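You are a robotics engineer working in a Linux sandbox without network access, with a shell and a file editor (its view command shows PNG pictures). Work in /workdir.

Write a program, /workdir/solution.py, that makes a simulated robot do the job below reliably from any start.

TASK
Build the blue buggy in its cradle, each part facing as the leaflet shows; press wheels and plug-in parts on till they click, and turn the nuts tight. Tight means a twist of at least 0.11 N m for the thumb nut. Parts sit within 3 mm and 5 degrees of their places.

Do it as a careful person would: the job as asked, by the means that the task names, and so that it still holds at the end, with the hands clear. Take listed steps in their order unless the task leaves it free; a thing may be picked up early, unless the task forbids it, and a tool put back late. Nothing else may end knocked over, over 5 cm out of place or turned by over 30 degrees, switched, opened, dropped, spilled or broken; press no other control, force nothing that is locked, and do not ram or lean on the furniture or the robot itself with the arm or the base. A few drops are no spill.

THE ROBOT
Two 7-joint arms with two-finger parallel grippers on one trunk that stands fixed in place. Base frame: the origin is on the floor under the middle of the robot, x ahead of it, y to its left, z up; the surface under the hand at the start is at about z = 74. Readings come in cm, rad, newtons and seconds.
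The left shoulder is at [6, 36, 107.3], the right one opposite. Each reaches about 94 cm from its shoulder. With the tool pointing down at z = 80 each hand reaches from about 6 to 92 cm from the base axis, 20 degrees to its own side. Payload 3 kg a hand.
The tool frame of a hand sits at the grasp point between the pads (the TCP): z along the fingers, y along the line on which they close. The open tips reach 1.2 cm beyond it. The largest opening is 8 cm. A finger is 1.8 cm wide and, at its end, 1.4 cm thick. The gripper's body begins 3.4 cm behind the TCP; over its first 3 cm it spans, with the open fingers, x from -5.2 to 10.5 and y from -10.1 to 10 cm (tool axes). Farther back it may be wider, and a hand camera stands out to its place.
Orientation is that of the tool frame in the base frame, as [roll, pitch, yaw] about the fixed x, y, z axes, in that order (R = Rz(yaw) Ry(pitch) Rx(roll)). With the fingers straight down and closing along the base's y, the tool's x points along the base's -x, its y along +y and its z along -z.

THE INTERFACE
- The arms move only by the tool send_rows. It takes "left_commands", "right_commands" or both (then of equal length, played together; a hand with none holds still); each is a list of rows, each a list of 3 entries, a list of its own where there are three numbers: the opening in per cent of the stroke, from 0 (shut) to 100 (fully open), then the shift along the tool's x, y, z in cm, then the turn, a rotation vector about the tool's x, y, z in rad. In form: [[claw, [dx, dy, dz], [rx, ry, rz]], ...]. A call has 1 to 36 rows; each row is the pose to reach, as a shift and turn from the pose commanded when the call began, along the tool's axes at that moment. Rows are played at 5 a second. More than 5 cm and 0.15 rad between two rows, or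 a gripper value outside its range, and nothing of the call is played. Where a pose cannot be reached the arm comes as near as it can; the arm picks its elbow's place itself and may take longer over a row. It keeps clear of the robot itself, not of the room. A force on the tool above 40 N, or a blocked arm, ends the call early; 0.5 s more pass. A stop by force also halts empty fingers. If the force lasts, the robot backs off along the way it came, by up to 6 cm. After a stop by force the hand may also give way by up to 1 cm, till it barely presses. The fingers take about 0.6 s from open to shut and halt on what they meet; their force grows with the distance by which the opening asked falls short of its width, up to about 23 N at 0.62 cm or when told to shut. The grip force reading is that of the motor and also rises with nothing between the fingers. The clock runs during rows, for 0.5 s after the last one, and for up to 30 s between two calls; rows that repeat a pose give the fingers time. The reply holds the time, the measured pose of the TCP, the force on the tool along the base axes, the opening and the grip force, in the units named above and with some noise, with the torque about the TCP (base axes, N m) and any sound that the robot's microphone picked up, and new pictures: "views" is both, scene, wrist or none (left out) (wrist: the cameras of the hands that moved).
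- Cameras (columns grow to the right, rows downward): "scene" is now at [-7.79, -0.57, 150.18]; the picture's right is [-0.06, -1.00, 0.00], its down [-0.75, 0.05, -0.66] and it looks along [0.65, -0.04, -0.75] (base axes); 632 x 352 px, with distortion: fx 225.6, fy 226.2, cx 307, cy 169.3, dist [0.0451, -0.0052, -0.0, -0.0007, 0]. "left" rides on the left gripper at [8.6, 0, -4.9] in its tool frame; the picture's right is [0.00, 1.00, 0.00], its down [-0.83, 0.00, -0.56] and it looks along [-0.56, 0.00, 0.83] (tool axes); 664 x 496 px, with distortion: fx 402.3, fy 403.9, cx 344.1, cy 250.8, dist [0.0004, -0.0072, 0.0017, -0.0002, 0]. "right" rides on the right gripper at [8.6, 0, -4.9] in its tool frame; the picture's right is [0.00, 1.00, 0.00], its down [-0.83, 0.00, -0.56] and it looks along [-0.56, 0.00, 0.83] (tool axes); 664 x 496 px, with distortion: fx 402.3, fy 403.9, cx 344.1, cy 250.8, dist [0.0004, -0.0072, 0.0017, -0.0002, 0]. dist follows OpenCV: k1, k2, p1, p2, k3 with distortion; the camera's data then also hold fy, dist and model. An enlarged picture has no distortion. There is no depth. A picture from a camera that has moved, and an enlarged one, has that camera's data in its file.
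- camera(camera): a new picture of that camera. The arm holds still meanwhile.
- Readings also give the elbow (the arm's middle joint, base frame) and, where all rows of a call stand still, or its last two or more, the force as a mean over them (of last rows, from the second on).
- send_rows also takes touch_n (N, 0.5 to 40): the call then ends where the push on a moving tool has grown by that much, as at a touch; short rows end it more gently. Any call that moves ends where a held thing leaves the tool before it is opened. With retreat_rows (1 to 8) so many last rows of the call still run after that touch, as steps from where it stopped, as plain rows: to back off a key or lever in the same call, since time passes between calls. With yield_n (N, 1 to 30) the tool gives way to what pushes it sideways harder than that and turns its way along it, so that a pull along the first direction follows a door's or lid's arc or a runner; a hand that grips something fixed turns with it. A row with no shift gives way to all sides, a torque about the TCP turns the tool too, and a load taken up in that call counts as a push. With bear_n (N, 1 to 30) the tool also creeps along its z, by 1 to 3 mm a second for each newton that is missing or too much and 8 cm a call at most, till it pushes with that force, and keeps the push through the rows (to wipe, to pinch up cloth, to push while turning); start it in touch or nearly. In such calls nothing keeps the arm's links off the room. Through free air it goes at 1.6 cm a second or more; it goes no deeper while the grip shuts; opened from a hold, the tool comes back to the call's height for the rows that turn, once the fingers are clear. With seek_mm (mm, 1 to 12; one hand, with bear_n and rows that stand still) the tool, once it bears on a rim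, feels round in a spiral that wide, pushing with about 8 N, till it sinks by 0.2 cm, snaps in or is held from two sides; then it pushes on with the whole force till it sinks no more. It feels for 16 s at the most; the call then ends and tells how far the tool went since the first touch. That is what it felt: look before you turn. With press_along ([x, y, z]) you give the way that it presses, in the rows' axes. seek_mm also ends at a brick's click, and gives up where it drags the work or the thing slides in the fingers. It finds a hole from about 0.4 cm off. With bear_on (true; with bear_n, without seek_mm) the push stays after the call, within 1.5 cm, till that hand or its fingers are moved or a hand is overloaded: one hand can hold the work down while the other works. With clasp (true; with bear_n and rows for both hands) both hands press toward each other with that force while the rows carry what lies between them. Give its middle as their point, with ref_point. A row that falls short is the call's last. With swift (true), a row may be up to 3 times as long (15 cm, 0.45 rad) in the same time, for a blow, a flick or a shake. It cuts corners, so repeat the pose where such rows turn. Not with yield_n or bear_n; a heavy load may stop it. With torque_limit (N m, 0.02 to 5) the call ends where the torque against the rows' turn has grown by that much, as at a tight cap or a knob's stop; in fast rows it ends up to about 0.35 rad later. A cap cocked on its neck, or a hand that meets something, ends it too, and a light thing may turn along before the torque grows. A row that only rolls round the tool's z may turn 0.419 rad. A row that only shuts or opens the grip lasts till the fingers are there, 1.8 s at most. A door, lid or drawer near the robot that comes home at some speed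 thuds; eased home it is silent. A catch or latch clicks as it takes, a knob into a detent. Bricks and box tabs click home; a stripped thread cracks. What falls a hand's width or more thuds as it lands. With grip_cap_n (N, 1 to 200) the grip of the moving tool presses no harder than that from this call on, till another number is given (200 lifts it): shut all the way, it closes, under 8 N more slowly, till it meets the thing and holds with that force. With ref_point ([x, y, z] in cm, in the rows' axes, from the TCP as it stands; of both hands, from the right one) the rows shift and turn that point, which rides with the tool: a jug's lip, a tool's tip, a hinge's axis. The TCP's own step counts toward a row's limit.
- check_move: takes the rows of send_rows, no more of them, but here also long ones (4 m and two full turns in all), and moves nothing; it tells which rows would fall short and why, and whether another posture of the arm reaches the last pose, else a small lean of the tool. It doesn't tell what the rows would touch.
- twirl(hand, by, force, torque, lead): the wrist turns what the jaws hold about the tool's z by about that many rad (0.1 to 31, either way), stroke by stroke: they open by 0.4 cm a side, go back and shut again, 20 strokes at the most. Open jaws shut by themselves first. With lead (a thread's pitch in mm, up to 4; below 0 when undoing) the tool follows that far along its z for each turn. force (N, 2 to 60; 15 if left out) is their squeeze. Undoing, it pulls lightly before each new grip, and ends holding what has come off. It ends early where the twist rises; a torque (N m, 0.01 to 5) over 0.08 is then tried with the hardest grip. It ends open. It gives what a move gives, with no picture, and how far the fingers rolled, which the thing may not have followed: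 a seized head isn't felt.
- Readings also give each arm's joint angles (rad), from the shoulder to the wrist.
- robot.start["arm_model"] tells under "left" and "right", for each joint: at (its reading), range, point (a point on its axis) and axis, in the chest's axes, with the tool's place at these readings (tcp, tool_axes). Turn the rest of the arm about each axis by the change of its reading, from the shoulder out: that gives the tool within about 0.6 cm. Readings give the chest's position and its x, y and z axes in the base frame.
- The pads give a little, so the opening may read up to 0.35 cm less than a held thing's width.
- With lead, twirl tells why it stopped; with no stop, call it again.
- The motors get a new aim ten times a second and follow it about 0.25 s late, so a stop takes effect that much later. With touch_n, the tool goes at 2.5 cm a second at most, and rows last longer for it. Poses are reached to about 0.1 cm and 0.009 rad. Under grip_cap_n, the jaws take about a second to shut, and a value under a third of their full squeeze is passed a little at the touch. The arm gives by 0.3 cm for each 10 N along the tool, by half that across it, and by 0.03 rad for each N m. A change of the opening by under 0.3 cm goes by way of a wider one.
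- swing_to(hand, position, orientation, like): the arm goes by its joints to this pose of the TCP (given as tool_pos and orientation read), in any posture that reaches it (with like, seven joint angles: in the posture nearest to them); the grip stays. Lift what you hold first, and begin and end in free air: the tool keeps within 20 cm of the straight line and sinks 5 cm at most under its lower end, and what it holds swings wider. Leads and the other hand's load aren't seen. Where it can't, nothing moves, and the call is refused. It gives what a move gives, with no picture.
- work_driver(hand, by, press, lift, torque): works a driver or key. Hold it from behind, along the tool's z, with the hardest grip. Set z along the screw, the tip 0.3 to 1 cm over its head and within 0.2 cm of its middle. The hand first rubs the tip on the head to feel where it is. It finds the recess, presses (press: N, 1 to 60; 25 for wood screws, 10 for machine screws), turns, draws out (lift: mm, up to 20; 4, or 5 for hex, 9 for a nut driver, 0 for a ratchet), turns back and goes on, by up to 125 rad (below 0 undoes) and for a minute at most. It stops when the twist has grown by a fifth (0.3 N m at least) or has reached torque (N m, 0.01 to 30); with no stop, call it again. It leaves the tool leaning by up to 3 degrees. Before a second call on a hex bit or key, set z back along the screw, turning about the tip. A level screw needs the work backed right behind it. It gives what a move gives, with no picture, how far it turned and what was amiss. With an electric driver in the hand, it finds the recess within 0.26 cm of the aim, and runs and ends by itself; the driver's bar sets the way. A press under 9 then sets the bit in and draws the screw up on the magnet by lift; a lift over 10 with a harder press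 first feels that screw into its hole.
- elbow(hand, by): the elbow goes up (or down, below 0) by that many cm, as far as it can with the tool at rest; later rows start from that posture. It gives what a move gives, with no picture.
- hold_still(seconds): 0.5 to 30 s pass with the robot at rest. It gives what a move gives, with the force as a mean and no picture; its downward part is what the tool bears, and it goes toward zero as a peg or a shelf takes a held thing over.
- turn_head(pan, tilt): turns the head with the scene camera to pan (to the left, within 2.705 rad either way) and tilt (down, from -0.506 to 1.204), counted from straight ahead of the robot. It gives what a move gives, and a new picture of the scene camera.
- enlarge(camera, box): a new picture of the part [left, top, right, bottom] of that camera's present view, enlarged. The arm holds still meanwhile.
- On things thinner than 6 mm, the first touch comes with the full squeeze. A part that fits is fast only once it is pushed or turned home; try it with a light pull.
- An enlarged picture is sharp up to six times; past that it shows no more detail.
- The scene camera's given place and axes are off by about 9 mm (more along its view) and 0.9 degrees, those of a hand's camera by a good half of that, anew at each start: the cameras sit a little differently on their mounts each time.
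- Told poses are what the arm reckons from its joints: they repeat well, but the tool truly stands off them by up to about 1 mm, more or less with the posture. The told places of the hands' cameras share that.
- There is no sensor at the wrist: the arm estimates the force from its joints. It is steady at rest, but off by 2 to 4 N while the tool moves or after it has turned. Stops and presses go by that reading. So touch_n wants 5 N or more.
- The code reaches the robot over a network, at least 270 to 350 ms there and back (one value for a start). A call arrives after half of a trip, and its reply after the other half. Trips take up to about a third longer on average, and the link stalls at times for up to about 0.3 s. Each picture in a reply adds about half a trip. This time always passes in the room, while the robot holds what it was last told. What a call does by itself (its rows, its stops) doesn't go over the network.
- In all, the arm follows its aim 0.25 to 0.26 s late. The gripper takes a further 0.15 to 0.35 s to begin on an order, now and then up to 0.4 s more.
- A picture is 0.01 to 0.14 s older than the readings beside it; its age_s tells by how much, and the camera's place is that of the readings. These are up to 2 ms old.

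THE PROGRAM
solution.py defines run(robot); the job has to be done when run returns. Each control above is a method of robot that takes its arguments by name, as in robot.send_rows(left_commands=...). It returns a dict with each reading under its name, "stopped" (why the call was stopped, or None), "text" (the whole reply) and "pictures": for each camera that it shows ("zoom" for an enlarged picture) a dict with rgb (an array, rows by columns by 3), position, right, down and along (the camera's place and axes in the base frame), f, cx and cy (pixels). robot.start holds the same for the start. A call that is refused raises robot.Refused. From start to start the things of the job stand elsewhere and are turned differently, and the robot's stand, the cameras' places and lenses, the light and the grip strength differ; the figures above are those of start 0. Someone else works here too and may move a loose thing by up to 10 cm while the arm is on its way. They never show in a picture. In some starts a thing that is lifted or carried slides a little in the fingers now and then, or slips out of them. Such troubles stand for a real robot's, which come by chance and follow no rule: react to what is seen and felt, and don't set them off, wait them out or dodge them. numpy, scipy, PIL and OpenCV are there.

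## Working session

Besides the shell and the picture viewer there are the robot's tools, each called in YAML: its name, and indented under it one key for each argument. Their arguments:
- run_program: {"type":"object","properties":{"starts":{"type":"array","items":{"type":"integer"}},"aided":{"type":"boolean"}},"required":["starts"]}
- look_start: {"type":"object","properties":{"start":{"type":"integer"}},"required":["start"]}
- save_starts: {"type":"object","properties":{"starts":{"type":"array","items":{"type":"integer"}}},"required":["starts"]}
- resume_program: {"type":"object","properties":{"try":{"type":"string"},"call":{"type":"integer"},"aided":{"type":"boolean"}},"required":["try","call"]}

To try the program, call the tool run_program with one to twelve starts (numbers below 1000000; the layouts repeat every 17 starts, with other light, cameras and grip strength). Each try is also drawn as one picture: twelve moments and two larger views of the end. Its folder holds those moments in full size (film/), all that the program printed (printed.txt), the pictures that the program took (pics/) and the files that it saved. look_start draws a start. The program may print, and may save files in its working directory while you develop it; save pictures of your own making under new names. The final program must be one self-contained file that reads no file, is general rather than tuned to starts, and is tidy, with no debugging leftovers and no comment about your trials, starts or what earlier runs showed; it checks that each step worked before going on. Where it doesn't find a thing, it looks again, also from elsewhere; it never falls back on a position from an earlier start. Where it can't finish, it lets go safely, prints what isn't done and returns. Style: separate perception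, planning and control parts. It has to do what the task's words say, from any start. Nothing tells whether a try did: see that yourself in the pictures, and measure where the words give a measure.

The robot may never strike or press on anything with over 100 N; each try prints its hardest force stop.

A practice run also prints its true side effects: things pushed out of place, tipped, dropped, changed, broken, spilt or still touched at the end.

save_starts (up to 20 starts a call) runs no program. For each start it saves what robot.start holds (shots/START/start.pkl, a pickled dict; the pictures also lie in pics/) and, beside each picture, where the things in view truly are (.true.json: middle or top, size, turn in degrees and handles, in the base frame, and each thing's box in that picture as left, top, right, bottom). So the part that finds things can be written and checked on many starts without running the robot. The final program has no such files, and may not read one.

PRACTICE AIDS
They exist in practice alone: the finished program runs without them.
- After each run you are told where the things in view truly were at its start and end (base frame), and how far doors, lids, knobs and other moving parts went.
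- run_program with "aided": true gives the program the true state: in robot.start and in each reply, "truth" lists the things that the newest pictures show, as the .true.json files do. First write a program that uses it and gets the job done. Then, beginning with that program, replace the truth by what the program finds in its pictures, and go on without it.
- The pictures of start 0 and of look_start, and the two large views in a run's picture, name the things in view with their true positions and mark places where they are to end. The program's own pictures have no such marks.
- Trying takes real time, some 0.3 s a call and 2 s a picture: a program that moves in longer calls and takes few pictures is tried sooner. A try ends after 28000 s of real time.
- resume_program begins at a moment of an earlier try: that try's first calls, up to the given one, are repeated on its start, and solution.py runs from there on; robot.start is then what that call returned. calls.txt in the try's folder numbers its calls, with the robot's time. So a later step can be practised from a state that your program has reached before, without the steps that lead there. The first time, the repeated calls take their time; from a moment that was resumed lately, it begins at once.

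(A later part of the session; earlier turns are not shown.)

```bash
cd /workdir && ls -la . src dev && cat src/a_geometry.py
```

```text
.:
total 40
drwxr-xr-x  8 agent agent 4096 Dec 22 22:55 .
drwxr-xr-x 22 root  root  4096 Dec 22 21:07 ..
drwxr-xr-x  4 agent agent 4096 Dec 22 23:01 dev
drwxr-xr-x  2 agent agent 4096 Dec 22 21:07 pics
drwxr-xr-x 34 agent agent 4096 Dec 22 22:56 runs
drwxr-xr-x 19 agent agent 4096 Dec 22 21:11 shots
-rw-r--r--  1 agent agent 1542 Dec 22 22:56 solution.py
drwxr-xr-x  2 agent agent 4096 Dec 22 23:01 src
drwxr-xr-x  3 agent agent 4096 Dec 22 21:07 start0

dev:
total 8280
drwxr-xr-x 4 agent agent    4096 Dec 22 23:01 .
drwxr-xr-x 8 agent agent    4096 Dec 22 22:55 ..
drwxr-xr-x 2 agent agent    4096 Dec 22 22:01 __pycache__
-rw-r--r-- 1 agent agent    2822 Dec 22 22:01 base.py
-rw-r--r-- 1 agent agent     457 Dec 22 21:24 corr0.pkl
-rw-r--r-- 1 agent agent     457 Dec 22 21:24 corr0b.pkl
-rw-r--r-- 1 agent agent     221 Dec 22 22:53 data.py
-rw-r--r-- 1 agent agent    4381 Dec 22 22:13 exp9.py
-rw-r--r-- 1 agent agent 2855273 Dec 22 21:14 leaflet.png
-rw-r--r-- 1 agent agent    2497 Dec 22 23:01 lib.py
-rw-r--r-- 1 agent agent 2392038 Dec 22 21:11 m1.png
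-rw-r--r-- 1 agent agent 2192436 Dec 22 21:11 m2.png
-rw-r--r-- 1 agent agent    8297 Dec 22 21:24 measure.py
-rw-r--r-- 1 agent agent     853 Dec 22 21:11 mont.py
drwxr-xr-x 2 agent agent    4096 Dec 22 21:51 old
-rw-r--r-- 1 agent agent    2182 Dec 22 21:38 poses0.pkl
-rw-r--r-- 1 agent agent    2070 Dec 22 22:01 rig2.py
-rw-r--r-- 1 agent agent     462 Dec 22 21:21 show.py
-rw-r--r-- 1 agent agent    2212 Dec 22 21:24 t1.py
-rw-r--r-- 1 agent agent    1570 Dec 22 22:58 t10.py
-rw-r--r-- 1 agent agent     898 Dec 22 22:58 t11.py
-rw-r--r-- 1 agent agent     890 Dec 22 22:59 t12.py
-rw-r--r-- 1 agent agent     449 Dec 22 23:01 t13.py
-rw-r--r-- 1 agent agent     609 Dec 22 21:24 t2.py
-rw-r--r-- 1 agent agent    1018 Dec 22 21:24 t3.py
-rw-r--r-- 1 agent agent     519 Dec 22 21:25 t4.py
-rw-r--r-- 1 agent agent     848 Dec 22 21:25 t5.py
-rw-r--r-- 1 agent agent    1562 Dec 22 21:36 t6.py
-rw-r--r-- 1 agent agent     928 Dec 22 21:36 t7.py
-rw-r--r-- 1 agent agent    2086 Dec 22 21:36 t8.py
-rw-r--r-- 1 agent agent     957 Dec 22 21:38 t9.py
-rw-r--r-- 1 agent agent  505800 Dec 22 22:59 v.png
-rw-r--r-- 1 agent agent  396422 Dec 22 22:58 v2.png

src:
total 56
drwxr-xr-x 2 agent agent  4096 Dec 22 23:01 .
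drwxr-xr-x 8 agent agent  4096 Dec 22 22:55 ..
-rw-r--r-- 1 agent agent 10317 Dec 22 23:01 a_geometry.py
-rw-r--r-- 1 agent agent  7504 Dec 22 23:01 b_kit.py
-rw-r--r-- 1 agent agent 19042 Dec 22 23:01 c_perception.py
-rw-r--r-- 1 agent agent  4342 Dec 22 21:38 d_kinematics.py
"""Builds the blue buggy in its cradle, in the order of the leaflet.

Lengths are in cm, angles in rad, and a pose is a 4 x 4 matrix. The file has five parts:
geometry, the kit (shapes and places of the parts), perception, planning and control.
"""
import functools
import itertools
from dataclasses import dataclass, field

import cv2
import numpy as np
from scipy import ndimage, optimize
from scipy.spatial.transform import Rotation

# ======================================================================================
# Geometry
# ======================================================================================

X, Y, Z = np.eye(3)
DEG = np.pi / 180


def unit(v):
    v = np.asarray(v, float)
    return v / (np.linalg.norm(v, axis=-1, keepdims=True) + 1e-12)


def dot(a, b):
    return np.einsum('...i,...i->...', a, b)


def pose(rotation=np.eye(3), position=(0, 0, 0)):
    T = np.eye(4)
    T[:3, :3], T[:3, 3] = rotation, position
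    return T


def shift(vector):
    return pose(position=vector)


def turn(rotvec):
    return pose(cv2.Rodrigues(np.asarray(rotvec, float))[0])


def inverse(T):
    return pose(T[:3, :3].T, -T[:3, :3].T @ T[:3, 3])


def apply(T, points):
    return np.asarray(points) @ T[:3, :3].T + T[:3, 3]


def rotvec_of(T):
    return Rotation.from_matrix(T[:3, :3]).as_rotvec()


def nudged(T, step):
    """T shifted by step[:3] and turned about its own origin by step[3:], in the outer axes."""
    return pose(turn(step[3:])[:3, :3] @ T[:3, :3], T[:3, 3] + step[:3])


def stirred(poses, pivot, steps):
    """Like nudged, for rows of steps, and turning about a point given in the poses' own axes."""
    moved = np.array(np.broadcast_to(poses @ shift(pivot), (len(steps), 4, 4)))
    moved[:, :3, :3] = Rotation.from_rotvec(steps[:, 3:]).as_matrix() @ moved[:, :3, :3]
    moved[:, :3, 3] += steps[:, :3]
    return moved @ shift(-pivot)


def step_between(A, B):
    """The step for which nudged(A, step) is B."""
    return np.r_[B[:3, 3] - A[:3, 3], rotvec_of(B[:3, :3] @ A[:3, :3].T)]


def apart(A, B):
    """The distance and the angle between two poses."""
    step = step_between(A, B)
    return np.linalg.norm(step[:3]), np.linalg.norm(step[3:])


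def aligning(a, b):
    """The rotation vector of the least turn that takes direction a to direction b."""
    normal = np.cross(a, b)
    return unit(normal) * np.arctan2(np.linalg.norm(normal), a @ b)


def sphere_points(count):
    """Directions spread evenly over a sphere."""
    z, angle = np.linspace(-1, 1, 2 * count + 1)[1::2], np.arange(count) * np.pi * (3 - np.sqrt(5))
    return np.c_[np.sqrt(1 - z * z) * np.cos(angle), np.sqrt(1 - z * z) * np.sin(angle), z]


@dataclass
class Solid:
    """A block, or with an axis the rod inside that block, in one paint."""
    low: np.ndarray
    high: np.ndarray
    paint: str
    axis: int = -1
    fillet: float = 0.0
    outlined: bool = True

    def edges(self, spacing):
        """Rows of point, tangent, the two normals that meet there, and radius of rounding."""
        middle, half = (self.low + self.high) / 2, (self.high - self.low) / 2
        for k in range(3) if self.axis < 0 else [self.axis]:
            along, u, v = np.roll(np.eye(3), -k, 0)
            radius = self.fillet if self.axis < 0 else half @ u
            count = int(round(2 * (half[k] - self.fillet) / spacing))
            for a, b, i in itertools.product((u, -u), (v, -v), range(count)):
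                offset = along * (half[k] - self.fillet) * ((2 * i + 1) / count - 1)
                yield np.r_[middle + (a + b) * (half - radius) + offset, along, a, b, radius]
            if self.axis >= 0:
                count = max(10, int(2 * np.pi * radius / spacing))
                for end, angle in itertools.product((along, -along), np.arange(count) * 2 * np.pi / count):
                    out = u * np.cos(angle) + v * np.sin(angle)
                    point = middle + out * (radius - self.fillet) + end * (half[k] - self.fillet)
                    yield np.r_[point, np.cross(along, out), out, end, self.fillet]

    def patches(self, spacing):
        """Rows of point, normal and area that cover the surface."""
        middle, half = (self.low + self.high) / 2, (self.high - self.low) / 2
        counts = np.ceil(2 * half / spacing).astype(int)
        ticks = [h * ((2 * np.arange(n) + 1) / n - 1) for h, n in zip(half, counts)]
        cell = 2 * half / counts
        for k in range(3) if self.axis < 0 else [self.axis]:
            along, u, v = np.roll(np.eye(3), -k, 0)
            i, j = (k + 1) % 3, (k + 2) % 3
            for end, a, b in itertools.product((along, -along), ticks[i], ticks[j]):
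                if self.axis < 0 or np.hypot(a, b) < half[i]:
                    yield np.r_[middle + end * half[k] + a * u + b * v, end, cell[i] * cell[j]]
            if self.axis >= 0:
                count = max(6, int(2 * np.pi * half[i] / spacing))
                for c, angle in itertools.product(ticks[k], np.arange(count) * 2 * np.pi / count):
                    out = u * np.cos(angle) + v * np.sin(angle)
                    yield np.r_[middle + out * half[i] + c * along, out, cell[k] * 2 * np.pi * half[i] / count]


def span(extent):
    """A pair of bounds, from such a pair or from a half width about zero."""
    return sorted(extent) if np.ndim(extent) else (-extent, extent)


def block(x, y, z, paint, **options):
    low, high = np.array([span(x), span(y), span(z)], float).T
    return Solid(low, high, paint, **options)


def rod(x, y, z, radius, paint, **options):
    """A rod along the one coordinate that is given as a pair of bounds."""
    axis = [np.ndim(c) for c in (x, y, z)].index(1)
    bounds = [c if np.ndim(c) else (c - radius, c + radius) for c in (x, y, z)]
    return block(*bounds, paint, axis=axis, **options)


class Shape:
    """A rigid set of solids, with samples of its edges and its surface."""

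    def __init__(self, solids, spacing=None):
        self.solids = solids
        low, high = np.array([s.low for s in solids]), np.array([s.high for s in solids])
        self.middles, self.halves = (low + high) / 2, (high - low) / 2
        self.low, self.high = low.min(0), high.max(0)
        self.middle, self.radius = (self.low + self.high) / 2, np.linalg.norm(self.high - self.low) / 2
        self.corners = np.array(list(itertools.product(*zip(self.low, self.high))))
        self.paints = np.array([PAINT_NAMES.index(s.paint) for s in solids])
        self.rods = np.flatnonzero([s.axis >= 0 for s in solids])
        self.across = np.array([np.arange(3) != solids[i].axis for i in self.rods], float).reshape(-1, 3)
        self.rod_radii = dot(self.halves[self.rods], self.across) / 2
        if spacing:
            self.edges = np.array([np.r_[row, i] for i, s in enumerate(solids) if s.outlined
                                   for row in s.edges(spacing)])
            patches = np.array([np.r_[row, i] for i, s in enumerate(solids) for row in s.patches(spacing)])
            self.patches = patches[self.distance(patches[:, :3] + 0.005 * patches[:, 3:6]) > 0]
            rims = self.edges[:, :3] + self.edges[:, 12:13] * unit(self.edges[:, 6:9] + self.edges[:, 9:12])
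            self.skin = np.r_[rims, self.patches[:, :3]]
            tips = np.unique((self.skin @ sphere_points(60).T).argmax(0))
            self.feet = np.r_[self.skin[tips], self.skin[::len(self.skin) // 40]]

    def distance(self, points):
        """Signed distance of points from the surface."""
        offset = np.abs(points[:, None] - self.middles)
        beyond = offset - self.halves
        if len(self.rods):
            radial = np.sqrt(dot(offset[:, self.rods] ** 2, self.across)) - self.rod_radii
            axial = dot(beyond[:, self.rods], 1 - self.across)
            beyond[:, self.rods] = np.stack([radial, axial, np.minimum(axial, 0) - 1e3], -1)
        outside = np.maximum(beyond, 0)
        return (np.sqrt(dot(outside, outside)) + np.minimum(beyond.max(-1), 0)).min(1)

    def cast(self, eye, rays):
        """How far each ray from eye goes till it meets each solid (infinite for a miss)."""
        origin = eye - self.middles
        slope = 1 / np.where(np.abs(rays) < 1e-9, 1e-9, rays)
        enter, leave = np.full((2, len(rays), len(origin)), [[[0.0]], [[np.inf]]])
        for k in range(3):
            middle, half = np.outer(slope[:, k], -origin[:, k]), np.outer(np.abs(slope[:, k]), self.halves[:, k])
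            enter, leave = np.maximum(enter, middle - half), np.minimum(leave, middle + half)
        if len(self.rods):
            flat = origin[self.rods] * self.across
            a, b = rays ** 2 @ self.across.T + 1e-12, rays @ flat.T
            square = b * b - a * (dot(flat, flat) - self.rod_radii ** 2)
            root = np.sqrt(np.abs(square)) * np.sign(square)
            enter[:, self.rods] = np.maximum(enter[:, self.rods], (-b - root) / a)
            leave[:, self.rods] = np.minimum(leave[:, self.rods], (-b + root) / a)
        return np.where(enter < leave, enter, np.inf)


@dataclass(eq=False)
class Body:
    """A shape at a pose."""
    shape: Shape
    pose: np.ndarray

    @property
    def middle(self):
        return apply(self.pose, self.shape.middle)

    @property
    def corners(self):
        return apply(self.pose, self.shape.corners)

    @property
    def skin(self):
        return apply(self.pose, self.shape.skin)

    def distance(self, points):
        return self.shape.distance((points - self.pose[:3, 3]) @ self.pose[:3, :3])

    def cast(self, eye, rays):
        return self.shape.cast((eye - self.pose[:3, 3]) @ self.pose[:3, :3], rays @ self.pose[:3, :3])


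def first_hits(bodies, eye, rays):
    """The depth and the paint of what each ray from eye meets first (paint -1 for nothing)."""
    depth, paint = np.full(len(rays), np.inf), np.full(len(rays), -1)
    for body in bodies:
        towards = body.middle - eye
        near = np.flatnonzero(towards @ towards - (rays @ towards) ** 2 < body.shape.radius ** 2)
        if len(near):
            depths = body.cast(eye, rays[near])
            first, least = depths.argmin(1), depths.min(1)
            nearer = least < depth[near]
            depth[near[nearer]], paint[near[nearer]] = least[nearer], body.shape.paints[first[nearer]]
    return depth, paint
```

```bash
cd /workdir && cat src/b_kit.py
```

```text
# ======================================================================================
# The kit
# ======================================================================================
# A part's axes are those that it has on the finished buggy: x to the rear and z up. Seats
# are given from the middle of the top of the chassis plate.

# Paint: log brightness and its spread, (R - G) and (G - B) as shares of R + G + B, all
# relative to the grey mat under the same light.
PAINTS = {
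    'mat': (0, 0.15, 0, 0, 0.04), 'wood': (0.2, 0.2, 0.13, 0.13, 0.04), 'paper': (0.3, 0.3, 0.03, 0.03, 0.04),
    'white': (0.3, 0.4, 0.03, 0.03, 0.04), 'black': (-1.2, 0.4, 0, 0, 0.04), 'steel': (0, 0.5, 0.03, 0.03, 0.04),
    'yellow': (0, 0.35, 0.13, 0.38, 0.04), 'brass': (-0.3, 0.4, 0.18, 0.3, 0.04), 'red': (-0.5, 0.3, 0.45, 0, 0.04),
    'green': (-0.8, 0.3, -0.25, 0.25, 0.04), 'teal': (-0.4, 0.3, -0.3, 0.05, 0.04), 'blue': (-0.1, 0.35, -0.2, -0.25, 0.04)}
PAINT_NAMES = list(PAINTS)
SIDES = (1, -1)
POSTS = [(x, y) for x in (5.8, -5.8) for y in (3.6, -3.6)]
TABLE_HEIGHT = 74.0
TABLE_LEVEL, BOARD_LEVEL, DECK_LEVEL = -4.4, -2.6, 4.2

TABLE = Shape([block((-20, 50), 56, (TABLE_LEVEL - 3, TABLE_LEVEL), 'wood')])
BOARD = Shape(
    [block((-15, 17), 34, (BOARD_LEVEL - 0.02, BOARD_LEVEL), 'mat'),
     block((-15, 17), 34, (TABLE_LEVEL, BOARD_LEVEL - 0.02), 'wood', outlined=False)], 1.5)
CRADLE = Shape(
    [block(6.6, 3.6, (BOARD_LEVEL, -0.4), 'wood')]
    + [block((7.2 * s, 7.7 * s), 1.5, (BOARD_LEVEL, 0), 'wood') for s in SIDES]
    + [block((2.05, 4.45), (5 * s, 5.5 * s), (BOARD_LEVEL, 0), 'wood') for s in SIDES], 0.6)
PEGS = Shape([rod(x, y, (BOARD_LEVEL, BOARD_LEVEL + 0.8), 0.24, 'wood')
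              for x, y in [(-7.5, 21), (-7.5, -21), *itertools.product((1.5, 6.5), (24, 28.5))]])
LEAFLET = Shape([block((0, 0.3), 21, (0.4, 30.1), 'paper')], 1.5)
LEAFLET_LEAN = turn(29.5 * DEG * Y)

CHASSIS = Shape(
    [block(7, 4.8, (-0.4, 0), 'blue', fillet=0.08), block((-6.2, -5.55), 0.3, (0, 0.02), 'white', outlined=False)]
    + [rod(x, y, (-0.2, 5.2), 0.23, 'steel', fillet=0.15) for x, y in POSTS]
    + [solid for s in SIDES for solid in (
        block(4.91, (1.26 * s, 1.5 * s), (0, 0.8), 'black'),
        block((4.66 * s, 4.91 * s), 1.5, (0, 0.8), 'black'),
        block((-4.0, -0.1), (2.27 * s, 2.57 * s), (0, 1.48), 'black'),
        block((-4.0, -0.1), (4.58 * s, 4.8 * s), (0, 0.6), 'black'),
        block((-4.26, -3.96), (2.27 * s, 4.8 * s), (0, 0.9), 'black'),
        block((2.55, 2.85), (2.27 * s, 4.8 * s), (0, 0.9), 'black'))], 0.5)
DECK = Shape(
    [block(7, 4.8, (-0.4, 0), 'blue', fillet=0.06), block((-3.8, -3.35), 0.25, (0, 0.02), 'white', outlined=False),
     block((-0.9, 2.9), 0.7, (0, 0.5), 'black'), block((-0.5, 2.5), 0.4, (0.5, 1.1), 'black'),
     block((-6.1, -5.5), 1, (0, 0.6), 'black')]
    + [block(1.8, (4.0 * s, 4.4 * s), (0, 0.6), 'black') for s in SIDES]
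    + [block((-3.7, 1.9), (2.87 * s, 4.27 * s), (-1.95, -0.4), 'black') for s in SIDES]
    + [rod(x, y, (0, 0.005), 0.29, 'black') for x, y in POSTS], 0.5)
MOTOR = Shape(
    [block((-3.2, 0.6), 0.95, 1.1, 'yellow', fillet=0.2), block((0.6, 2.7), 0.8, 1, 'steel', fillet=0.45),
     block((2.7, 3.2), 0.7, 0.9, 'black', fillet=0.2),
     rod(-2.1, (0.95, 1.35), 0, 0.43, 'yellow'), rod(-2.1, (1.25, 2.15), 0, 0.27, 'white', fillet=0.1)], 0.3)
BATTERY = Shape([block(4.6, 1.2, 1.65, 'white', fillet=0.25)], 0.4)
SPACER = Shape([rod(0, 0, (-1.9, 1.9), 0.6, 'white'), rod(0, 0, (-1.905, 1.905), 0.27, 'black')], 0.2)
NUT = Shape([rod(0, 0, (0.3, 1.2), 1, 'brass'), rod(0, 0, (0, 0.3), 0.6, 'brass'),
             rod(0, 0, (1, 1.205), 0.28, 'black'), rod(0, 0, (-0.005, 0.2), 0.33, 'black')], 0.2)
WHEEL = Shape([rod(0, 0, (0.4, 1.4), 2.9, 'black'), rod(0, 0, (0.395, 1.405), 2.4, 'yellow'),
               rod(0, 0, (1, 1.41), 0.6, 'black'), rod(0, 0, (0, 0.4), 0.65, 'yellow'),
               rod(0, 0, (-0.005, 0.2), 0.33, 'black')], 0.35)
COMPUTER = Shape(
    [block(3.3, 2.1, (0.8, 0.96), 'green'), block((1.95, 3.25), 0.7, (0.96, 1.7), 'steel'),
     block((-1.8, 1.0), 0.6, (0.96, 1.4), 'black'), block((-1.5, 0.7), 0.3, (1.4, 2.0), 'black'),
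     block((-3, -2.1), 0.55, (0.96, 1.1), 'black'), block(1.74, 0.64, (0.1, 0.8), 'black')]
    + [block((-3.1, 1.9), (1.82 * s, 2.1 * s), (0.96, 1.8), 'black') for s in SIDES]
    + [rod(2.9 * a, 1.7 * b, (0, 0.8), 0.21, 'brass') for a in SIDES for b in SIDES], 0.3)
DRIVER = Shape(
    [block(2.2, 1.7, (0.8, 0.96), 'red'), block((-2.05, -1.35), 1.2, (0.96, 1.8), 'blue'),
     block(0.8, 0.8, (0.96, 2.3), 'steel'), block(1.38, 0.58, (0, 0.8), 'black')]
    + [rod(1.6, 0.9 * s, (0.96, 1.7), 0.32, 'black') for s in SIDES], 0.25)
SENSOR = Shape(
    [block(0.45, 2.2, (0.8, 2.9), 'teal', fillet=0.1), block((-0.78, 0.58), 1.38, (0, 0.8), 'black')]
    + [solid for s in SIDES for solid in (rod((-1.05, -0.45), 1.25 * s, 1.85, 0.75, 'steel'),
                                          rod((-1.06, -1), 1.25 * s, 1.85, 0.6, 'black'))], 0.25)
STRIP = Shape(
    [block(2.8, 0.55, (0.88, 1.58), 'white', fillet=0.12), block(2.16, 0.53, (0, 0.88), 'white')]
    + [block((x - 0.26, x + 0.26), 0.26, (1.58, 1.6), 'yellow') for x in (-2.1, -0.7, 0.7, 2.1)], 0.25)


@dataclass(eq=False)
class Kind:
    """A kind of part: how it looks, where the fingers may take it and how it goes on."""
    name: str
    shape: Shape
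    paint: str
    seats: list
    pinches: list
    travel: float
    joint: str = 'rests'
    twins: np.ndarray = field(default_factory=lambda: spins(1))


def spins(count):
    """Evenly spaced turns about z."""
    return np.array([turn(Z * 2 * np.pi * k / count) for k in range(count)])


OVER = turn(np.pi * X)
KINDS = [
    Kind('motor', MOTOR, 'yellow', [shift((-0.705, 3.575, 1.1)), shift((-0.705, -3.575, 1.1)) @ OVER], [], 1.5),
    Kind('battery', BATTERY, 'white', [shift((0, 0, 1.65))], [], 0.8, twins=np.r_[spins(2), spins(2) @ OVER]),
    Kind('spacer', SPACER, 'white', [shift((x, y, 1.9)) for x, y in POSTS], [], 5.2, twins=np.r_[spins(24), spins(24) @ OVER]),
    Kind('deck', DECK, 'blue', [shift((0, 0, DECK_LEVEL))], [], 1.4),
    Kind('nut', NUT, 'brass', [shift((x, y, DECK_LEVEL)) for x, y in POSTS], [], 1.0, 'screws', spins(24)),
    Kind('wheel', WHEEL, 'yellow', [shift((-2.805, 4.9 * s, 1.1)) @ turn(-s * np.pi / 2 * X) for s in SIDES], [], 0.85, 'clicks', spins(24)),
    Kind('computer', COMPUTER, 'green', [shift((1, 0, 4.7))], [], 0.5, 'clicks'),
    Kind('driver', DRIVER, 'red', [shift((0.6, 0, 6.1))], [], 0.6, 'clicks'),
    Kind('sensor', SENSOR, 'teal', [shift((-5.7, 0, 4.25))], [], 0.6, 'clicks'),
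    Kind('strip', STRIP, 'white', [shift((0, 4.2 * s, 4.35)) for s in SIDES], [], 0.5, 'clicks', spins(2))]


@functools.cache
def gripper(gap):
    """The hand in its tool frame, with the fingers that far apart."""
    fingers = [block(width, ((gap / 2 + inner) * s, (gap / 2 + outer) * s), z, paint) for s in SIDES
               for width, inner, outer, z, paint in ((0.9, 0, 1.4, (-1.1, 1.2), 'black'),
                                                     (1, 0.4, 2, (-2, -0.3), 'white'),
                                                     (1.05, 0.8, 2.7, (-3.4, -1.4), 'white'))]
    return Shape(fingers + [block(1.9, 10.1, (-9.5, -3.4), 'white'), block((-5.2, -1.9), 1.6, (-8.2, -4.6), 'black'),
                            block((7.6, 10.5), 1.4, (-8, -4.5), 'black'), block((1.9, 7.6), 0.6, (-8, -6), 'black'),
                            rod(0, 0, (-16, -9.5), 5, 'white')])
```

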